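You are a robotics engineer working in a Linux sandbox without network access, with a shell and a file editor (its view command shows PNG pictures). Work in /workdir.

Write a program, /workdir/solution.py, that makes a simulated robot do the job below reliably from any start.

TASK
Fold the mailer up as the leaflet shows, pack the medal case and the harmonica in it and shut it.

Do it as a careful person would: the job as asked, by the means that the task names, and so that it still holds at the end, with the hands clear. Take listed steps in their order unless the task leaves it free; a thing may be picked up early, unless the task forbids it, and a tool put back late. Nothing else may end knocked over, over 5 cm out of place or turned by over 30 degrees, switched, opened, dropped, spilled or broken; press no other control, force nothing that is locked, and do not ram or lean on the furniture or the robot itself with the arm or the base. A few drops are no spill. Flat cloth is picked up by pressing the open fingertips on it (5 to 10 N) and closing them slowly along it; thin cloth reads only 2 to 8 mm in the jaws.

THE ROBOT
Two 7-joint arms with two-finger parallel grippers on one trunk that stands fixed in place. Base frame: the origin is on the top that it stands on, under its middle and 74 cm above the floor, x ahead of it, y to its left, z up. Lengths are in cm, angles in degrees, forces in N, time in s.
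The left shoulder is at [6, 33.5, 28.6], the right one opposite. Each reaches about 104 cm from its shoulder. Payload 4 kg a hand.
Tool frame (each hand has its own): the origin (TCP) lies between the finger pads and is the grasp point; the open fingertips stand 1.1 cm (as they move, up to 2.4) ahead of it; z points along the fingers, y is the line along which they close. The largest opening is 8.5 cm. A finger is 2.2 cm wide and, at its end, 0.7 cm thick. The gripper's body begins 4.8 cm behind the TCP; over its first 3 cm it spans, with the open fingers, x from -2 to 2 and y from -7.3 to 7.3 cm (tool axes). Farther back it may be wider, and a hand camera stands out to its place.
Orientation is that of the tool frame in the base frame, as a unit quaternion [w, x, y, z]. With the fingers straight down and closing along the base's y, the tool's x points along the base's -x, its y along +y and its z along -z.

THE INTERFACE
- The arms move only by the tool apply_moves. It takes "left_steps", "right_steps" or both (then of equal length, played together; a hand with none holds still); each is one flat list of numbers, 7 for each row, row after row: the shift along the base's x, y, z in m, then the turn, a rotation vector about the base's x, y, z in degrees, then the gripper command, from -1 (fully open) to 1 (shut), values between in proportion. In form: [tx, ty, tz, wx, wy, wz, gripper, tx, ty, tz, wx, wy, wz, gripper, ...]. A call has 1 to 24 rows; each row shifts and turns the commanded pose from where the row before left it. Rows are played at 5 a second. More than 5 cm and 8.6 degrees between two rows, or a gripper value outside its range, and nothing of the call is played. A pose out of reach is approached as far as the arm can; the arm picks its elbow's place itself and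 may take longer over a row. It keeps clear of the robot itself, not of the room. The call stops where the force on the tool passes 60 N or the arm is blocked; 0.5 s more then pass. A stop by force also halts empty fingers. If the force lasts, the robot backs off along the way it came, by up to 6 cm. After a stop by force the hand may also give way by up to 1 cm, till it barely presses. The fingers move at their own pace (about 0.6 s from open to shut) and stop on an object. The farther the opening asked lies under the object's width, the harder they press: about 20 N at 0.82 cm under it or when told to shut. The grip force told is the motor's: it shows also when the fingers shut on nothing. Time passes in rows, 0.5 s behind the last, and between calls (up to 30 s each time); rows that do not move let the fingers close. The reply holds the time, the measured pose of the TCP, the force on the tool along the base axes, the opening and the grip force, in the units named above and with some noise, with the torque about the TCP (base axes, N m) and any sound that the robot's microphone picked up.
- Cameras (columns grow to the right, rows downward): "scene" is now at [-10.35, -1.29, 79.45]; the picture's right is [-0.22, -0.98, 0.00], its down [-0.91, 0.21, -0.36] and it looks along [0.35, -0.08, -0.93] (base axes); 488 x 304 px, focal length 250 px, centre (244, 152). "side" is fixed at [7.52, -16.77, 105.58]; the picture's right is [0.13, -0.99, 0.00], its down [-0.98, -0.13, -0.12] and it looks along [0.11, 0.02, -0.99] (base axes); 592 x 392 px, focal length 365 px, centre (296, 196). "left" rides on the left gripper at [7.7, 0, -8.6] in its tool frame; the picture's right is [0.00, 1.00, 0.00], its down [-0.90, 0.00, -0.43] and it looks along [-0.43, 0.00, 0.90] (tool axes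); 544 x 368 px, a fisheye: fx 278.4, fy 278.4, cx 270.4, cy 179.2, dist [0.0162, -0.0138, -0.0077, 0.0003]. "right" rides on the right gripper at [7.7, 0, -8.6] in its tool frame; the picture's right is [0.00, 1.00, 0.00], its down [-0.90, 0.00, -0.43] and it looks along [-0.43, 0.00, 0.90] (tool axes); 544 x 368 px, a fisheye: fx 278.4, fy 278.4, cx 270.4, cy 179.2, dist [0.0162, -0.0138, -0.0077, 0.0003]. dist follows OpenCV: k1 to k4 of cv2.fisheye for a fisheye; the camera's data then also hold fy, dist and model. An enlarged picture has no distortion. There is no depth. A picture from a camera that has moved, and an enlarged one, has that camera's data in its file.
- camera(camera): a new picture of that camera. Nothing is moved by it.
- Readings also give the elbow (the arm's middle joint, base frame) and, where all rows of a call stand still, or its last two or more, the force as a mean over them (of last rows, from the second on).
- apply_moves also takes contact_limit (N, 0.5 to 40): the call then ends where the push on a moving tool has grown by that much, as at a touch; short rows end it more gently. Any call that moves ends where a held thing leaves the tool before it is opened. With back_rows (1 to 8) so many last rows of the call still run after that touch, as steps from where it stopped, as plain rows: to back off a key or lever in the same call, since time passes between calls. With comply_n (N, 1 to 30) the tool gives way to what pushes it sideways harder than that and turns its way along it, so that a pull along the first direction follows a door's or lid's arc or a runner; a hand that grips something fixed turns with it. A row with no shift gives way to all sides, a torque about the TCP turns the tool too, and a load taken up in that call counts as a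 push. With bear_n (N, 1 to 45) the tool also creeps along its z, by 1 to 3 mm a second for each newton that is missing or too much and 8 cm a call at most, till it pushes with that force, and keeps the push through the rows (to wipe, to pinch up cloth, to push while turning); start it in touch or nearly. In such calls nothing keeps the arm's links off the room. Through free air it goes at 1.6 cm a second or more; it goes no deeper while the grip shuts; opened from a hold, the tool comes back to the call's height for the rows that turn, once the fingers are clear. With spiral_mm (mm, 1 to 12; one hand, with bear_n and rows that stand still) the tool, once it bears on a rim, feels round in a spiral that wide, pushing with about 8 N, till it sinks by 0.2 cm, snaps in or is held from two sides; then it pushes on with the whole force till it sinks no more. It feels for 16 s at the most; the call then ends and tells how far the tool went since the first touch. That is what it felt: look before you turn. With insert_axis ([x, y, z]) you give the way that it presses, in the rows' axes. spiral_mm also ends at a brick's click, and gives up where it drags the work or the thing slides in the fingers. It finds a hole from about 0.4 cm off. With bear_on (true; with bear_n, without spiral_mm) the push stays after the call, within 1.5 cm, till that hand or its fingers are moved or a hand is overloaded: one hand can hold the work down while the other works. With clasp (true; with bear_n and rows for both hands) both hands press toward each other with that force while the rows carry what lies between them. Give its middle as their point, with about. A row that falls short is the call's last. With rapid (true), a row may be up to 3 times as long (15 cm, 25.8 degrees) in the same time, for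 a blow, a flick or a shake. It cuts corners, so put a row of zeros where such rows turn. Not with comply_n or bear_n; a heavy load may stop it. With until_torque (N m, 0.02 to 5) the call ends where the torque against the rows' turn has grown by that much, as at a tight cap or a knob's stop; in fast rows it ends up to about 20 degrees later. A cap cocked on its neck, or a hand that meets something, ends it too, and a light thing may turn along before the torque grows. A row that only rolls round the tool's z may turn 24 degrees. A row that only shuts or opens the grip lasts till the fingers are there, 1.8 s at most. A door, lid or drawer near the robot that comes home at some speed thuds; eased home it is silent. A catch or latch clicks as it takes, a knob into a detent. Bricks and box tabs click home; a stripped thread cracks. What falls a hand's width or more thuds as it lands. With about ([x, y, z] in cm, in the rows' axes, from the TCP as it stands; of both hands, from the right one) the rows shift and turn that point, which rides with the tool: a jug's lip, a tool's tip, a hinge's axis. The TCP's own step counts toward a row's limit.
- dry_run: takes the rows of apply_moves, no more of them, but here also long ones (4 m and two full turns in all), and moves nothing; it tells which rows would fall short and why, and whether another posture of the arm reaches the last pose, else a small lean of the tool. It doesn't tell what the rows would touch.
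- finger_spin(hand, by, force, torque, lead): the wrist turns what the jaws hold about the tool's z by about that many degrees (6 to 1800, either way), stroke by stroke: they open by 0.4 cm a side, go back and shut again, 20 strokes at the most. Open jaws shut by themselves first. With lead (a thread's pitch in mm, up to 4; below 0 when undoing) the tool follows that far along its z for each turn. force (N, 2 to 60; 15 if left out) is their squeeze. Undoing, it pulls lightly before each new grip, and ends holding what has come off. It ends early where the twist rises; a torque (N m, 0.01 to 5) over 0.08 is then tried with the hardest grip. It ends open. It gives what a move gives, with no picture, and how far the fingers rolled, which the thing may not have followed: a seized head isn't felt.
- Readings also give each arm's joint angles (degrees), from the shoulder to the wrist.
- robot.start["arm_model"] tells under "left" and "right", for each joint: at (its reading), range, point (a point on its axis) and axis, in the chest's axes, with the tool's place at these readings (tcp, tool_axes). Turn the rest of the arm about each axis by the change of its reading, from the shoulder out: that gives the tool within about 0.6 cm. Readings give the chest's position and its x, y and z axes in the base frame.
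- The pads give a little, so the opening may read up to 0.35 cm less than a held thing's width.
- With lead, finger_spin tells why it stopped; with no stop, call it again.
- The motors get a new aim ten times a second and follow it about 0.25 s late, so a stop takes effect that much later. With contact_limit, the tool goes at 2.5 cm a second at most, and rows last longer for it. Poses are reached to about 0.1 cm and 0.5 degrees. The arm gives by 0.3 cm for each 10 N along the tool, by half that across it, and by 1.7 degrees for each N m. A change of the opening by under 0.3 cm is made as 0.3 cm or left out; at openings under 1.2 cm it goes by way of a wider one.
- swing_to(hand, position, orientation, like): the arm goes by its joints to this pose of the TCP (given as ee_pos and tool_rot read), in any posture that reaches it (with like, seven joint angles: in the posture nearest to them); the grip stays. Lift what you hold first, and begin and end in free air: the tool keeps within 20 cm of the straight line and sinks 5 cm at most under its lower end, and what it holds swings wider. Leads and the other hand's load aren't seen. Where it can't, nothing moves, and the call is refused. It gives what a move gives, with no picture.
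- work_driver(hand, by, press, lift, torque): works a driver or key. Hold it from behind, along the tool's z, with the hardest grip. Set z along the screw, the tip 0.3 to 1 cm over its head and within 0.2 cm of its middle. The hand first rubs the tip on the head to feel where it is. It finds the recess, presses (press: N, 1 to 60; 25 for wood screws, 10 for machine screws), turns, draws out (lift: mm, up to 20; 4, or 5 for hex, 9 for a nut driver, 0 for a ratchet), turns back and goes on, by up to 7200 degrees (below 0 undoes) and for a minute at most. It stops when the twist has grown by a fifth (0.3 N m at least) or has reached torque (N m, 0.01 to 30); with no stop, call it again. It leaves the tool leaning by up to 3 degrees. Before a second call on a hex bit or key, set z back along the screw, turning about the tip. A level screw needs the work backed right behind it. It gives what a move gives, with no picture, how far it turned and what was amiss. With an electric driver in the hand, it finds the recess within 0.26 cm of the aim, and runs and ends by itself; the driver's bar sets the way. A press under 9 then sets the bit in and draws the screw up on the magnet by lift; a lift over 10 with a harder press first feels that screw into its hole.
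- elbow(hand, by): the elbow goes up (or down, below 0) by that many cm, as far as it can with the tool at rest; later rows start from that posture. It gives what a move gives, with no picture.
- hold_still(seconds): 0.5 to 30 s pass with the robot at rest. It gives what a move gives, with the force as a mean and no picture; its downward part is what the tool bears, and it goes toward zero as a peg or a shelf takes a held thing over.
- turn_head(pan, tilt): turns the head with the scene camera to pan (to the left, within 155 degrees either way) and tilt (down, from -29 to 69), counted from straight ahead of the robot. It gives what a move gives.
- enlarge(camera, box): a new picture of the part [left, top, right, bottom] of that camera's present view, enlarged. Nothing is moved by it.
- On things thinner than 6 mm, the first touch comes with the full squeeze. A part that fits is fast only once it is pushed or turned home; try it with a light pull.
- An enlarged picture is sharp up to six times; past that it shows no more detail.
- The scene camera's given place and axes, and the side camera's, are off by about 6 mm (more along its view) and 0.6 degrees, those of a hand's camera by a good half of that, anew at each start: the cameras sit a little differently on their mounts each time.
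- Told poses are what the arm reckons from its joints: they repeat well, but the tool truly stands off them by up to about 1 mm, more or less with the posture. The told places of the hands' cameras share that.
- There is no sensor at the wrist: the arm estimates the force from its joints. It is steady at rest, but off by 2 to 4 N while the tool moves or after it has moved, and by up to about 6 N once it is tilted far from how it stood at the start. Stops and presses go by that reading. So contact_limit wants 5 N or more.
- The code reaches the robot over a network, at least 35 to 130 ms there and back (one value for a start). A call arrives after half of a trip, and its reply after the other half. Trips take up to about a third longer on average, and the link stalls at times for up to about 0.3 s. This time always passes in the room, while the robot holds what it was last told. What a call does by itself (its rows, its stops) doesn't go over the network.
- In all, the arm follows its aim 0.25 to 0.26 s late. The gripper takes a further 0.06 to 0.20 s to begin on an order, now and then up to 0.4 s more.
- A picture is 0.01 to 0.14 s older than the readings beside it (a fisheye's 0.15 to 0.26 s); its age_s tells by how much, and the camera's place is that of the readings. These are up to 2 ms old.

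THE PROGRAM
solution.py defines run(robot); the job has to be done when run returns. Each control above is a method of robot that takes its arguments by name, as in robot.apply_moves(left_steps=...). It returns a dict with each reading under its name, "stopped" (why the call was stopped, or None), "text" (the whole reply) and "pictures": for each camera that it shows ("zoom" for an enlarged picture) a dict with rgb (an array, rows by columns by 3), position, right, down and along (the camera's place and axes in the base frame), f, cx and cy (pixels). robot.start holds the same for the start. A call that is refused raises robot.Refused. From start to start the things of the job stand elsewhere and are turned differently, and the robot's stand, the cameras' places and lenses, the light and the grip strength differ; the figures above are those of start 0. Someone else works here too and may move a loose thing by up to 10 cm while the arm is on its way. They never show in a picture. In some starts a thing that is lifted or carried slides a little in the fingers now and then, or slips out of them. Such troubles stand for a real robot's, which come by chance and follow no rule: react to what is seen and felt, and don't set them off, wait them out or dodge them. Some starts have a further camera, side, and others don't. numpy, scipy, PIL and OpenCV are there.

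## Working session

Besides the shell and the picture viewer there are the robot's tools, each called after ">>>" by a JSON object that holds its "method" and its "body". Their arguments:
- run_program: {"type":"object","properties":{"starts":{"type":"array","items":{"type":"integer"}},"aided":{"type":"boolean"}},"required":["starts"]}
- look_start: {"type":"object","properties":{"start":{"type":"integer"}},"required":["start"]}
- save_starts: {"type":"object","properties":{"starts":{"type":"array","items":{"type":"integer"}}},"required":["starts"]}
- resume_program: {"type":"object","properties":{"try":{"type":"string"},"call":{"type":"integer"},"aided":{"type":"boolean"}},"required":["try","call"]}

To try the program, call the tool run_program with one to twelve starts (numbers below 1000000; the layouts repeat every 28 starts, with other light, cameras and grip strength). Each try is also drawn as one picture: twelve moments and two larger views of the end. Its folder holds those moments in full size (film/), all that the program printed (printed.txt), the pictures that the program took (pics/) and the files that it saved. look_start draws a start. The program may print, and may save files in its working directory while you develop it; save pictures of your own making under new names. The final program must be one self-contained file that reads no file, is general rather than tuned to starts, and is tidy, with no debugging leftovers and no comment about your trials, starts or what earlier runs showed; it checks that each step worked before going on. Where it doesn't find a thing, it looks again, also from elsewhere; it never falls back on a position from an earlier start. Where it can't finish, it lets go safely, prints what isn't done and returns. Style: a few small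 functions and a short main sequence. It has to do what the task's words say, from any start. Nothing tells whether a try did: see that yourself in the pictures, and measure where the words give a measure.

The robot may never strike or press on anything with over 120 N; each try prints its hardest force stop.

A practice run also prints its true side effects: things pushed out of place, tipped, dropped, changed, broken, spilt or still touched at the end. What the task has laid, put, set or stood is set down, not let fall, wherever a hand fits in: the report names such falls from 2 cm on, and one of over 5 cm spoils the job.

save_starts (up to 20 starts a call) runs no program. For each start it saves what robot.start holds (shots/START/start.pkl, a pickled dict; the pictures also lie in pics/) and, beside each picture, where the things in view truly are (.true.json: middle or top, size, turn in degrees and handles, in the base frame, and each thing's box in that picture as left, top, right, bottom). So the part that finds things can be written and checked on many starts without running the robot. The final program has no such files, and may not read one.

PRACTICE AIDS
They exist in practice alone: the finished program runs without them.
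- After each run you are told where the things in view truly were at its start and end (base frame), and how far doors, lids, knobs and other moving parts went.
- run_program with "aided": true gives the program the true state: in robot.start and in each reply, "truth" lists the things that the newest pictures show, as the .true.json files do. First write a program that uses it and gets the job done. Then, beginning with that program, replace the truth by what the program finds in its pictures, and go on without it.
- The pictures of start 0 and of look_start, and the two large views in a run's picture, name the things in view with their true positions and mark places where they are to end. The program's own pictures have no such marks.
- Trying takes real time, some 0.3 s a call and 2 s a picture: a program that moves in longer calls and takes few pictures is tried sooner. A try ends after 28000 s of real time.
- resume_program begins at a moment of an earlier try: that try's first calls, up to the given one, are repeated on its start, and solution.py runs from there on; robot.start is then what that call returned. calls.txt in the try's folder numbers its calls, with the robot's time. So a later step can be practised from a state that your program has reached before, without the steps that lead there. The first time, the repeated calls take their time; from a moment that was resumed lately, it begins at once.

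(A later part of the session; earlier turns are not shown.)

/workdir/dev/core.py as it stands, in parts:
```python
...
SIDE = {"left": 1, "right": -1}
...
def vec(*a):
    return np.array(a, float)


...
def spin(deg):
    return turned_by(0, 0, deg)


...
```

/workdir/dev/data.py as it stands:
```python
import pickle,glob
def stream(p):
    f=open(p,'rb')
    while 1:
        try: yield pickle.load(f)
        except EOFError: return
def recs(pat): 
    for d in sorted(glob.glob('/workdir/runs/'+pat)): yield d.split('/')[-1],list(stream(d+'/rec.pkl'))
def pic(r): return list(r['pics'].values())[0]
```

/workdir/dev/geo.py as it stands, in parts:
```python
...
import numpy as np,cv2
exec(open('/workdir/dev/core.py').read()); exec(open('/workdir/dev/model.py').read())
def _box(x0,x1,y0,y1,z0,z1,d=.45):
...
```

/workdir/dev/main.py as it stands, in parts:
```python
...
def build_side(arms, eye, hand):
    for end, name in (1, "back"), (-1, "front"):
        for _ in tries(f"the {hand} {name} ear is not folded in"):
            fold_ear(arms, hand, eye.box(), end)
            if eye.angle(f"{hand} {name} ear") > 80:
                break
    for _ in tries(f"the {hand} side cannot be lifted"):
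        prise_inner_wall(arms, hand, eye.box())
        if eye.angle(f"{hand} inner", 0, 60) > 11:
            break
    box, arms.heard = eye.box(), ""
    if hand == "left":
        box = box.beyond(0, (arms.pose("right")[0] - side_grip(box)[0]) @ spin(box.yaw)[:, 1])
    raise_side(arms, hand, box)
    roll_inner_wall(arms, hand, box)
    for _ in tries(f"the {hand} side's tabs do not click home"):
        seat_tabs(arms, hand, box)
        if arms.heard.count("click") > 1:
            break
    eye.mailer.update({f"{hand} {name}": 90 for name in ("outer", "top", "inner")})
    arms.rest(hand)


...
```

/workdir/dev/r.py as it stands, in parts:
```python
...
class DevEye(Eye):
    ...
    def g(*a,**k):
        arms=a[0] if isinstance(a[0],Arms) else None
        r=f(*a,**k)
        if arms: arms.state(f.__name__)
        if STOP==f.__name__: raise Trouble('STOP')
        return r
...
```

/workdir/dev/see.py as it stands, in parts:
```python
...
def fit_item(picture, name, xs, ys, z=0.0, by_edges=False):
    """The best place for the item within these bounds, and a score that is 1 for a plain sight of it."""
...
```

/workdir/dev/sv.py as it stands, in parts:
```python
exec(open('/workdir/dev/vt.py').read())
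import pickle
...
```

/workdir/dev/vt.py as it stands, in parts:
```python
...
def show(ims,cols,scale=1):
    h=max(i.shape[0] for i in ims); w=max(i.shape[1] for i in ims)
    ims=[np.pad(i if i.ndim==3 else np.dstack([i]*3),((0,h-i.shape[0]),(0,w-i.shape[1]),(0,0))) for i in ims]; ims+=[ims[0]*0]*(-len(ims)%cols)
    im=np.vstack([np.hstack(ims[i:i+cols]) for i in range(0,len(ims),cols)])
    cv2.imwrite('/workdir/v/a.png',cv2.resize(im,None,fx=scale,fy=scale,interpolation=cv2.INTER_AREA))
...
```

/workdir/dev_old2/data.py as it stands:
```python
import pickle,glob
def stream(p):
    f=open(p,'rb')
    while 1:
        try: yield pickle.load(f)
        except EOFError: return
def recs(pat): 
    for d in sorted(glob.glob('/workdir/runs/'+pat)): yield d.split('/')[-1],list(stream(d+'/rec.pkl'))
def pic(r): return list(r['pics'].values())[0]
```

```bash
cd /workdir; cat > /tmp/q.py <<'E'
import pickle,numpy as np,sys,glob,re
sys.path.insert(0,'/workdir/dev')
exec(open('/workdir/dev/core.py').read())
for hand in sys.argv[1:]:
 for d in sorted(glob.glob('/workdir/runs/117*')+glob.glob('/workdir/runs/120*')):
  f=open(f'{d}/paths.pkl','rb'); L=[]
  while f.peek(1): L.append(pickle.load(f))
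  I=[i for i,l in enumerate(L) if l[5][-2:]==['raise_side','go'] and hand in l[1]]
  if not I: continue
  i=I[0]; b=L[i][3]['box']; R=spin(b[2]); out=[]
  T=None
  for r in (pickle.load(g) for g in [open(f'{d}/rec.pkl','rb')] for _ in iter(lambda:bool(g.peek(1)),False)):
      if r['n']<=L[i][0] and 'mailer' in r['T']: T=r['T']
  m=T['mailer']; R=spin(m['yaw']+90); c=vec(*m['centre'][:2],0)
  for j in range(i,i+15):
      p=L[j][1][hand][-1][0]; o=(L[j+1][2][hand][0]-p)@R
      out.append(f"{o[1]*SIDE[hand]*100:3.0f},{o[2]*100:3.0f}")
  p=(L[i+6][1][hand][-1][0]-c)@R
  print(d[-8:].replace('_start',' ').replace('start',''),f"u{p[0]:.2f} v{p[1]*SIDE[hand]:.2f}",f"IW{T['mailer '+hand+' inner wall']['now']:.0f} E{T['mailer '+hand+' back ear']['now']:.0f},{T['mailer '+hand+' front ear']['now']:.0f}",'|'.join(out))
E
python /tmp/q.py left
```

```text
101 u-0.20 v6.41 IW20 E91,96   5,  4| -1, 30| -7, 26|-15, 25|-12, 25|-14, 23|-14, 22| -7,  4|  1,  8|  2,  8|  3,  3|  1, 11| 21,  8| -4, 17| -9, 21
 76 u-0.24 v6.38 IW25 E95,94  -3,  0|  3, 26| -2, 22| -2, 23|-14, 18|-14, 15|-15, 15| -8, -6|-12,  8|-10,  1| -1, -1| -7, -6| -8, 14|-10, 13|-30, 16
 85 u-0.35 v6.53 IW24 E92,93   0,  0|  5, 27| -1, 22| -4, 20| -1, 11| -2, 11| -2, 10| -5,  2|  0,  6|  3,  5| 10, -1|  2, -0|  4, 13| -3,  2|-15, 13
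 86 u-0.20 v6.50 IW22 E93,93   2,  3| -2, 32|  8, 28| -1, 27| -1, 26| -2, 26| -2, 26|  8,  6|  2,  7|  4, -1|  3,  2| -7,  6| -6,  7| -3,  3| -6,  3
 88 u-0.37 v6.47 IW20 E95,90   9,  5|  3, 23| -1, 27|-10, 22| -8, 16| -9, 16| -9, 16| -0, -0| -2,  6| -1,  9| -5, -1| -0,  5| -5,  8|-21, 10|-21, 17
 89 u-0.33 v6.45 IW24 E92,95   1,  8| -2, 34| -3, 33|-10, 34| -7, 17| -7, 16| -7, 15| -5,  7| -0, 10|  4,  2| -5,  6| -7, -2| -4, -6| 10,  2| -1, 10
 90 u-0.20 v6.41 IW22 E92,95  10, 11|  6, 28|  9, 26| -6, 16| -4, 20| -4, 18| -5, 17| -4,  7|  9,  7|  8,  7|  9,  1|  3,  8|  7, 10| -1,  9| -4, 15
 91 u-0.20 v6.40 IW23 E95,91   9,  7|  3, 28| -2, 32| -5, 23| -6, 18| -7, 21| -7, 20|  5,  3| 10,  3|  8,  2|  8,  1|  6,  8|  8, 11|  1, 13|-10, 19
 92 u-0.23 v6.42 IW24 E92,92   6,  5|  1, 26| -1, 36| -7, 19| -4, 15| -5, 14| -5, 14| -6,  2|  4, 10|  0, -1|  3, -0|-14, 14| -2,  4| 10, -5| -3, -4
 94 u-0.26 v6.43 IW23 E96,96  -7,  7|-10, 31|  1, 28|-17, 28|-18, 25|-18, 24|-18, 24| -9,  9| -8,  5| -2,  6|  7,  2| -9,  8| 34,256| 11,  1|  2, -4
 95 u-0.25 v6.44 IW20 E90,90  -0,  7| -6, 23| -7, 28|-14, 22| -7, 22| -8, 21| -9, 21|  1,  5| -6,  6| -7,  8|  0, -3| -8,  5| -2, 18| -9, 11|-20, 15
100 u-0.23 v6.45 IW24 E91,98   2,  4|  2, 23|  5, 27|-10, 26| -4, 20| -5, 19| -4, 19| -5,  2|-10,  1| -6, -6|  1,-12| -5, -7|-12,  2| -6, -3|-18,  9
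102 u-0.40 v6.48 IW24 E96,93   7,  4| -3, 31|  1, 31| -8, 25|-10, 24|-10, 22|-10, 21| -6,  6| -5,  8| -2,  8| -4,  4| -1, -5| -6,  5| -3,  7| -2,  9
105 u-0.30 v6.38 IW24 E91,93   2,  4|  4, 27|  7, 23| -6, 23| -7, 16| -8, 16| -8, 15| -1,  4|  2,  4| -1, 10|  2,  1|  5, -1| 11,  7|  4,  9| 14,  8
107 u-0.22 v6.52 IW23 E92,95  10,  6|  8, 29| 13, 28|  1, 20|  5, 17|  4, 17|  2, 16|  4,  2| 14,  6| 13,  3|  5, -2|  5,  4|  5,  1|-15, 19|-23, 23
108 u-0.21 v6.49 IW25 E91,90   3,  4| -3, 26| -2, 23|-14, 19|-12, 14|-13, 14|-13, 13| -9,  3| -3, -0| -4, -2|  1, -3|-11,  0|  9, -1| -4,  1|-19,  8
109 u-0.41 v6.45 IW20 E91,93  -7,  1| -3, 22| -2, 27|-10, 23| -7, 21|-16, 21|-16, 21| -8,  3|  1,  2|-11, -7|-10, -4|-13, -5| -4,  7|-14, -1|-16,  5
110 u-0.48 v6.48 IW25 E92,91  -7,  8|  2, 23| -3, 25| -6, 27| -9, 20| -9, 19|-10, 19| -3,  0| -6,  2| -7,  3|  3,  1|  1, -4|  1, 11| -4,  6| -8, 16
115 u-0.14 v6.48 IW21 E90,92   9,  8|  9, 27| 10, 30|  1, 33|  7, 32|  3, 32|  3, 31|  1,  9| 13, 13|  7,  5|  9,  7|  4,  7|  4, 23|  2, 17|-19, 22
123 u-0.17 v6.41 IW24 E91,92   8, -1|  7, 28|  1, 30| -1, 21| -4, 19| -5, 19| -5, 19| -3, -2| -3, -6| -8,-10|  7,-14| -0,-13|  1, -0|  7,-10|  6,-10
125 u-0.27 v6.37 IW20 E90,95  -0,  7| -1, 28| -3, 24|-10, 27|-12, 21|-12, 18|-12, 17| -3,  4|  1,  9|  1,  8|  0,  0| -6,  4|  4,  8| -7, 10| -1, 17
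 98 u-0.13 v6.41 IW25 E91,93  -3, 14| -4, 19| 11, 29|  4, 27|  8, 23|  6, 21|  6, 21|  3,  4|  9, 14|  4, 10|  6,  3|  4, -1|  3, 10|  3,  7|-16,  1
 99 u-0.19 v6.39 IW24 E96,94   3,  9| 11, 24| -1, 29|  1, 21|  0, 23| -1, 24| -1, 24|  2, -1|  2,  5|  1,  4|  4, -2| -1, -4|  6,  4| -0,  1| -6, 18
```

```bash
cd /workdir; cat > /tmp/f2.py <<'E'
exec(open('/workdir/dev/vt.py').read())
ims=[]
for name,R in recs('120_start102'):
    R=[r for r in R if 'mailer' in r and 'look_round' in r['tag']]
    for r in R[:12]:
        p=pic(r); f,m=fit_item(p,'medal case',(-12,32),(-76,76)); t=r['T']['medal case']['centre']
        g,k=fit_item(p,'medal case',t[0]+vec(-9,9),t[1]+vec(-9,9))
        print(r['n'],list(r['pics']),f'({f.x:.1f},{f.y:.1f},{f.yaw:.0f}) {m:.2f}   at truth {t[:2]}: ({g.x:.1f},{g.y:.1f}) {k:.2f}')
        if r['n']>300 and 'left' not in r['pics']: ims.append(np.ascontiguousarray(p['rgb'][...,::-1]))
show(ims,2)
E
python /tmp/f2.py
```

```text
6 ['scene'] (16.7,-7.9,168) 0.86   at truth [16.4, -7.2]: (16.7,-7.9) 0.86
9 ['left'] (17.2,-7.4,87) 0.25   at truth [16.4, -7.2]: (17.2,-7.3) 0.25
13 ['right'] (16.8,-7.0,168) 0.57   at truth [16.4, -7.2]: (16.8,-7.0) 0.57
16 ['left'] (6.8,37.2,19) -0.08   at truth [16.4, -7.2]: (30.8,-1.8) -0.02
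20 ['right'] (5.2,-63.1,37) -0.07   at truth [16.4, -7.2]: (16.3,-17.5) -0.05
21 ['scene'] (16.7,-7.9,168) 0.86   at truth [16.4, -7.2]: (16.7,-7.9) 0.86
367 ['scene'] (4.9,-63.7,98) 0.33   at truth [28.4, -48.1]: (28.1,-48.0) 0.74
370 ['left'] (6.5,37.8,160) -0.11   at truth [28.4, -48.1]: (32.7,-48.8) -0.04
374 ['right'] (6.1,-63.3,156) 0.21   at truth [28.4, -48.1]: (28.2,-48.5) 0.60
377 ['left'] (6.8,37.2,17) -0.08   at truth [28.4, -48.1]: (15.3,-48.2) -0.02
381 ['right'] (5.0,-63.3,34) -0.05   at truth [28.4, -48.1]: (16.4,-55.8) -0.99
382 ['scene'] (4.9,-63.7,98) 0.34   at truth [28.4, -48.1]: (28.1,-48.0) 0.73
```

View /workdir/v/a.png

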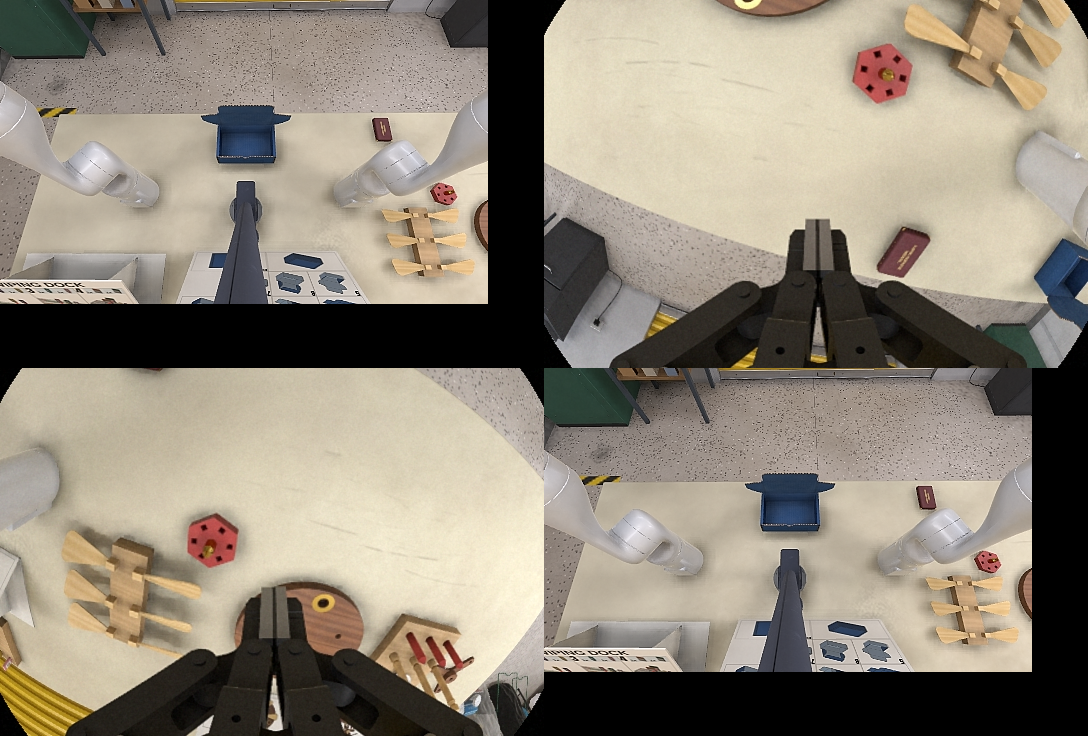

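```bash
cd /workdir; wc -l dev/*.py; cat dev/core.py dev/model.py
```

```text
    11 dev/cam.py
   318 dev/core.py
     9 dev/data.py
    20 dev/e1.py
    45 dev/e10.py
    19 dev/e11.py
    20 dev/e2.py
    32 dev/e3.py
    47 dev/e4.py
    31 dev/e5.py
    18 dev/e6.py
    41 dev/e7.py
    20 dev/e8.py
    36 dev/e9.py
     4 dev/ed.py
   138 dev/eye.py
    25 dev/eye0.py
    18 dev/fin.py
    48 dev/geo.py
    47 dev/h.py
    20 dev/ip.py
    11 dev/it.py
   141 dev/items.py
    28 dev/kin.py
    86 dev/lid.py
   173 dev/main.py
    53 dev/model.py
    17 dev/ortho.py
    21 dev/pk.py
    82 dev/r.py
   199 dev/see.py
   281 dev/steps.py
    15 dev/sv.py
    21 dev/t.py
    27 dev/vt.py
     0 dev/x.py
    92 dev/xlib.py
     1 dev/xp.py
    17 dev/y.py
    11 dev/z.py
  2243 total
import itertools

import cv2
import numpy as np
from scipy import ndimage
from scipy.spatial.distance import cdist
from scipy.spatial.transform import Rotation

SIDE = {"left": 1, "right": -1}
OTHER = {"left": "right", "right": "left"}
UP = np.array([0.0, 0.0, 1.0])
OPEN, OVER_LID = 8.5, 26
ASIDE_POSTURE = [-73, 8, 5, 99, 0, 73, 98]
HALF_U, WALL, LID, TUCK, LONG, CARD = 5.65, 6.27, 10.96, 5.66, 22.9, 0.3
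SIZE = {"medal case": (8.8, 5.2, 1.9), "harmonica": (10.2, 2.7, 1.9)}


class Trouble(Exception):
    pass


def tries(failure, count=3):
    """For a loop that breaks off once its step has worked."""
    yield from range(count)
    raise Trouble(failure)


def vec(*a):
    return np.array(a, float)


def turned_by(*degrees):
    return cv2.Rodrigues(np.radians(vec(*degrees)))[0]


def spin(deg):
    return turned_by(0, 0, deg)


def polar(r, deg):
    return r * np.cos(np.radians(deg)), r * np.sin(np.radians(deg))


def wrap(deg):
    return (deg + 180) % 360 - 180


def azimuth(way):
    return np.degrees(np.arctan2(way[1], way[0]))


def aim(camera, lean_x=0.0, lean_y=0.0):
    """Fingers down, the camera toward that azimuth, the wrist leaning toward x and y."""
    return turned_by(-lean_y, lean_x, 0) @ spin(camera) * (1, -1, -1)


def tips_ahead(gap):
    return 2.4 - 5.715 * (1 - np.sqrt(1 - ((max(gap, 0) / 2 - 0.62) / 5.715) ** 2))


def shoulder(hand):
    return vec(6, 33.5 * SIDE[hand], 28.6)


def bearing(hand, tip):
    return azimuth(tip - shoulder(hand))


def roll(hand, pose):
    """The camera's azimuth, counted from straight away from the shoulder; the wrist's range ends near 180."""
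    tip, rot, _ = pose
    return wrap(azimuth((rot[0, 0] - rot[1, 1], rot[1, 0] + rot[0, 1])) - bearing(hand, tip))


def stretch(hand, tip, rot):
    return np.linalg.norm(tip - 33.0 * rot[:, 2] - shoulder(hand))


def easy(hand, tip, rot):
    """Whether the elbow need neither fold too tightly nor pass over the shoulder."""
    return stretch(hand, tip, rot) > 26.5 and stretch(hand, tip - 42 * UP, rot) > 37


def unfolded(hand, pose, yaw=0.0, least=0):
    """The pose, tipped toward that azimuth just so far that the arm takes it easily."""
    tip, rot, gap = pose
    axis = np.cross(spin(yaw)[:, 0], rot[:, 2])
    for deg in range(least, 40):
        tipped = turned_by(*deg * axis / np.linalg.norm(axis)) @ rot
        if easy(hand, tip, tipped):
            break
    return tip + UP * 1.1 * abs(tipped[2, 0]), tipped, gap


def raised(pose, by):
    return pose[0] + by * UP, *pose[1:]


class Frame:
    """A place on the table; side -1 mirrors it, so that one path serves both hands."""

    def __init__(self, x, y, yaw, side=1):
        self.x, self.y, self.yaw, self.side = float(x), float(y), float(yaw), side

    def of(self, hand):
        return Frame(self.x, self.y, self.yaw, SIDE[hand])

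    def at(self, u, v, z=0.0):
        return vec(self.x, self.y, 0) + spin(self.yaw) @ vec(u, v * self.side, z)

    def beyond(self, u, v, turn=0.0):
        return Frame(*self.at(u, v)[:2], wrap(self.yaw + turn * self.side), self.side)

    def pose(self, u, v, z, camera, lean_u=0.0, lean_v=0.0, gap=0.0):
        return self.at(u, v, z), spin(self.yaw) @ aim(camera * self.side, lean_u, lean_v * self.side), gap

    def near(self, other, cm, deg=180):
        return np.hypot(self.x - other.x, self.y - other.y) < cm and abs(wrap(self.yaw - other.yaw)) <= deg


def aside(hand, camera=-20, x=14):
    return Frame(0, 0, 0).of(hand).pose(x, 68, 22, camera)


def chain(a, b, radius, count=9):
    """Balls in a row, each as its middle and its radius."""
    return [(*middle, radius) for middle in np.linspace(a, b, count)]


def trunk_balls():
    balls = chain((0, 0, 0), (0, 0, 11), 5.2) + chain((-4, 0, 12), (-4, 0, 60), 3.5, 16)
    for hand in SIDE:
        balls += chain(shoulder(hand) * (1, 1, 0), shoulder(hand), 4.8) + [(*shoulder(hand), 8.5)]
    return balls


def hand_balls(pose, laden=False):
    """Balls that cover the hand and what it carries; the first is the wrist."""
    tip, rot, gap = pose
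    pairs = [(0, gap / 2 + 0.3, 2.2, 1.2), (0, gap / 2 + 1.5, 5, 1.8), (0, 5.2, 8.7, 2.1), (5, 2.5, 19, 2.4)]
    singles = [(0, 0, 33, 4.6), (0, 0, 25, 4.6), (0, 0, 17, 4.3), (0, 0, 10, 3.8), (7.5, 0, 12.4, 2.6), (-3.2, 0, 12.4, 2.6)]
    balls = np.array(singles + pairs + [(x, -y, back, r) for x, y, back, r in pairs] + chain((-4, 0, 0.5), (4, 0, 0.5), 1.9, 3 * laden))
    return np.column_stack([tip + balls[:, :3] * (1, 1, -1) @ rot.T, balls[:, 3]])


def clearance(hand, pose, obstacles, laden=False):
    """How far the hand and the forearm stay from the table and from these balls."""
    balls = hand_balls(pose, laden)
    wrist = balls[0, :3] + 15 * UP
    balls = np.vstack([balls, chain(wrist, 0.4 * wrist + 0.6 * (shoulder(hand) + 15 * UP), 5, 4)])
    gaps = cdist(balls[:, :3], obstacles[:, :3]) - balls[:, 3:] - obstacles[:, 3]
    return min(gaps.min(), (balls[:, 2] - balls[:, 3])[balls[:, 3] > 2].min())


def corner(hand, pose):
    """The pose as seven numbers that can be blended: place, roll, lean toward x and y, and opening."""
    back = -pose[1][:, 2]
    lean = polar(np.degrees(np.arccos(min(back[2], 1))), azimuth(back))
    return vec(*pose[0], roll(hand, pose), *lean, pose[2])


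def way_through(hand, *corners):
    """Short steps through free air, each tipped away from the shoulder where it must be."""
    poses = []
    for a, b in zip(corners, corners[1:]):
        count = int(max(np.linalg.norm((b - a)[:3]) / 4, np.linalg.norm((b - a)[3:6]) / 7.5)) + 1
        poses += [(c[:3], aim(bearing(hand, c[:3]) + c[3], c[4], c[5]), c[6]) for c in np.linspace(a, b, count + 1)[1:]]
    return [p if easy(hand, *p[:2]) else unfolded(hand, p, bearing(hand, p[0])) for p in poses]


def route(hand, start, goal, height, slant, bend):
    """Legs that lead up to that height (along the fingers, with slant), round the arm's base and the post, and down."""
    first, last = (corner(hand, (tip + max(height - tip[2], 0) * (-rot[:, 2] if slant else UP), rot, gap)) for tip, rot, gap in (start, goal))
    low, high = sorted((float(first[1]), float(last[1])))
    bends = [(bend[0], bend[1] * SIDE[hand])] * (low < 36 * SIDE[hand] < high) + [(min(bend[0], 23), 0)] * (low < -8 and high > 8)
    bends = sorted(bends, key=lambda place: abs(place[1] - first[1])) or [(first + last)[:2] / 2]
    rolls = np.linspace(first[3], last[3], len(bends) + 2)[1:]
    middles = [vec(*place, height if len(bends) > 1 else min(first[2], last[2]), turn, 0, 0, last[6]) for place, turn in zip(bends, rolls)]
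    legs = [way_through(hand, corner(hand, start), first, middles[0])] + [way_through(hand, a, b) for a, b in zip(middles, middles[1:])]
    return legs + [way_through(hand, middles[-1], last, corner(hand, goal))[:-1] + [goal]]


class Arms:
    """Moves the hands along lists of poses: (middle of the fingertips, orientation, opening)."""

    def __init__(self, robot):
        self.robot, self.now = robot, robot.start
        self.gap = {h: robot.start[h + "_finger_gap"] for h in SIDE}
        self.sent, self.heard = {}, ""
        self.scenery, self.dead_ends, self.room = [], [], 30

    def call(self, name, **args):
        reply = getattr(self.robot, name)(**args)
        if "left_ee_pos" in reply:
            self.now = reply
        self.heard += reply["text"]
        return reply

    def tcp(self, hand):
        w, x, y, z = self.now[hand + "_tool_rot"]
        return vec(*self.now[hand + "_ee_pos"]), Rotation.from_quat([x, y, z, w]).as_matrix()

    def pose(self, hand, shift=(0, 0, 0), gap=None):
        place, rot = self.tcp(hand)
        gap = self.gap[hand] if gap is None else gap
        return place + tips_ahead(gap) * rot[:, 2] + shift, rot, gap

    def opening(self, hand):
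        return self.now[hand + "_finger_gap"]

    def laden(self, hand):
        return self.opening(hand) > max(1.8, self.gap[hand] + 0.6)

    def balls(self, hand):
        own, elbow = hand_balls(self.pose(hand, gap=self.opening(hand))), self.now[hand + "_elbow"]
        return [*own, *chain(own[0, :3], elbow, 5), *chain(elbow, shoulder(hand), 6)]

    def obstacles(self, hand):
        return np.array(trunk_balls() + self.balls(OTHER[hand]) + self.scenery)

    def rows(self, paths, step, turn, go_on):
        last = {h: self.sent[h] if go_on and h in self.sent else self.tcp(h) for h in paths}
        gaps, rows = dict(self.gap), {h: [] for h in paths}
        for poses in zip(*paths.values()):
            legs = {}
            for hand, (tip, rot, gap) in zip(paths, poses):
                place = tip - tips_ahead(gap) * rot[:, 2]
                legs[hand] = (place - last[hand][0], Rotation.from_matrix(rot @ last[hand][1].T).as_rotvec(degrees=True), gap)
                last[hand] = place, rot
            n = int(max(max(np.linalg.norm(d) / step, np.linalg.norm(w) / turn) for d, w, _ in legs.values())) + 1
            for hand, (d, w, gap) in legs.items():
                grips = np.clip(1 - 2 * np.linspace(gaps[hand], gap, n + 1)[1:] / OPEN, -1, 1)
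                rows[hand] += [[*d / n / 100, *w / n, g] for g in grips]
                gaps[hand] = gap
        return rows, last

    def move(self, paths, step=3.5, turn=8.0, go_on=False, **options):
        """True if the whole way was gone. With go_on it starts from the last aim, not from where the hand was pushed."""
        rows, last = self.rows(paths, step, turn, go_on)
        self.sent = {}
        for first in range(0, len(next(iter(rows.values()))), 24):
            part = {h: r[first:first + 24] for h, r in rows.items()}
            reply = self.call("apply_moves", **{h + "_steps": np.ravel(r).tolist() for h, r in part.items()}, **options)
            self.gap.update({h: OPEN * (1 - r[-1][6]) / 2 for h, r in part.items()})
            if reply["stopped"] or "out of reach" in reply["text"]:
                return False
        if "bear_n" not in options:
            self.sent = last
        return True

    def go(self, hand, *poses, **options):
        return self.move({hand: poses}, **options)

    def insist(self, hand, *poses, go_on=True, **options):
        """Go on where card that slides between the pads is taken for a lost thing."""
        for _ in range(5):
            done = self.go(hand, *poses, go_on=go_on, **options)
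            if "left the tool" not in str(self.now["stopped"]):
                break
        return done

    def wait(self, seconds):
        self.call("hold_still", seconds=seconds)

    def press(self, hand, force):
        self.go(hand, *[self.pose(hand)] * 6, bear_n=force, bear_on=True)

    def glide(self, hand, *poses):
        way = way_through(hand, *[corner(hand, p) for p in (self.pose(hand), *poses)])
        return self.go(hand, *way[:-1], poses[-1], step=4.8, turn=8.5)

    def best_route(self, hand, pose, height):
        """The least crowded of the routes that cross at that height or higher."""
        obstacles, laden, best = self.obstacles(hand), self.laden(hand), (np.inf, None)
        bends = (min(24, self.room - 3) if laden else 24, 38), (29, 38), (25, 25)
        for rank, (higher, slant, bend) in enumerate(itertools.product((0, 6, 13), (False, True), bends)):
            if rank / 10 < best[0]:
                legs = route(hand, self.pose(hand), pose, height + higher, slant, bend)
                cost = rank / 10 + sum(max(0, 2 - clearance(hand, p, obstacles, laden)) ** 2 for leg in legs for p in leg)
                best = min(best, (cost, legs), key=lambda choice: choice[0])
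        return best[1]

    def can_reach(self, hand, pose):
        if any(np.linalg.norm(corner(hand, pose) - tried) < 15 for tried in self.dead_ends):
            return False
        way = [p for leg in self.best_route(hand, raised(pose, 4), 9) for p in leg]
        rows, _ = self.rows({hand: way[::-len(way) // 22][::-1] + [pose]}, 400, 720, False)
        return "would fall short: row" not in self.call("dry_run", **{hand + "_steps": np.ravel(rows[hand]).tolist()})["text"]

    def reach(self, hand, pose, height):
        """Go to the pose through free air, higher up if that fails; False if the hand has lost its load."""
        laden = self.laden(hand)
        for attempt in tries(f"the way of the {hand} hand is blocked"):
            legs = self.best_route(hand, pose, height + 7 * attempt)
            for leg in legs:
                if not self.go(hand, *leg, step=4.8, turn=8.5) or leg is legs[-1]:
                    break
                self.call("elbow", hand=hand, by=40)
            if laden:
                self.wait(0.5)
            if laden > self.laden(hand) or np.linalg.norm(self.pose(hand)[0] - pose[0]) < 1.2:
                return laden <= self.laden(hand)

    def swing_aside(self, hand):
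        tip, rot, _ = raised(aside(hand), 16)
        x, y, z, w = Rotation.from_matrix(rot).as_quat()
        self.call("swing_to", hand=hand, position=tip.tolist(), orientation=[w, x, y, z], like=ASIDE_POSTURE)
        self.sent = {}

    def lift(self, hand, by=1.5):
        self.insist(hand, self.pose(hand, by * UP), go_on=False)

    def rest(self, hand, height=12):
        self.reach(hand, (*aside(hand)[:2], self.gap[hand]), height)

    def hold(self, hand, pose, height, force=30):
        self.reach(hand, raised(pose, 0.5), height)
        self.press(hand, force)


def mirrored(half):
    return [*half, *[(u, -v) for u, v in half[::-1]]]


def blank():
    """Each panel's parent, crease (a point on it and the way that the panel lies from it) and outline, all laid flat."""
    panels = {
        "floor": (None, (0, 0), (1, 0), mirrored([(-5.65, 9.33), (5.65, 9.33)])),
        "front": ("floor", (-5.65, 0), (-1, 0), mirrored([(-5.65, 9), (-11.92, 9)])),
        "back": ("floor", (5.65, 0), (1, 0), mirrored([(5.65, 9), (11.93, 9)])),
        "lid": ("back", (11.93, 0), (1, 0), mirrored([(11.93, 8.3), (22.89, 8.3)])),
        "tuck": ("lid", (22.89, 0), (1, 0), mirrored([(22.89, 7.7), (26.8, 7.5), (27.95, 6.95), (28.5, 5.7)])),
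    }
    ear = [(6, 9), (6, 14.1), (10.2, 14.1), (11.6, 11.7), (11.6, 9)]
    sides = {
        "front ear": ("front", 9, [(-u, v) for u, v in ear]),
        "back ear": ("back", 9, ear),
        "outer": ("floor", 9.33, [(-5.65, 9.33), (-5.65, 15.63), (5.65, 15.63), (5.65, 9.33)]),
        "top": ("outer", 15.63, [(-5.5, 15.63), (-5.5, 16.31), (5.5, 16.31), (5.5, 15.63)]),
        "inner": ("top", 16.31, [(-5.35, 16.31), (-4.95, 22.3), (4.95, 22.3), (5.35, 16.31)]),
        "wing": ("lid", 8.2, [(12, 8.2), (12.7, 10.1), (14.2, 11.8), (16.8, 13.45), (20.2, 13.45), (22.1, 8.2)]),
    }
    for side, sign in SIDE.items():
        for name, (parent, crease, outline) in sides.items():
            parent = parent if parent in panels else f"{side} {parent}"
            panels[f"{side} {name}"] = parent, (0, sign * crease), (0, sign), [(u, sign * v) for u, v in outline]
    return panels


PANELS = blank()
RIMS = {"front": [1], "tuck": [3], **{f"{side} {end} ear": [2, 3] for side in SIDE for end in ("front", "back")}}


def folded(box, angles):
    """The corners and the normal of every panel in the base frame, with the creases at these angles."""
    placed, panels = {None: (spin(box.yaw), box.at(0, 0, CARD / 2))}, {}
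    for name, (parent, point, way, outline) in PANELS.items():
        turn = turned_by(*angles.get(name, 0) * vec(way[1], -way[0], 0))
        rot, place = placed[parent]
        rot, place = placed[name] = rot @ turn, place + rot @ (vec(*point, 0) - turn @ vec(*point, 0))
        panels[name] = np.array(outline) @ rot[:, :2].T + place, rot[:, 2]
    return panels


def mailer_balls(state):
    """Small balls along the edges of the mailer's panels and across them."""
    balls = []
    for corners, _ in folded(frame_of(state), state).values():
        if corners[:, 2].max() > 1:
            balls += [ball for a, b in itertools.combinations(corners, 2) for ball in chain(a, b, 0.3, int(np.linalg.norm(a - b) / 2.5) + 2)]
    return balls
```

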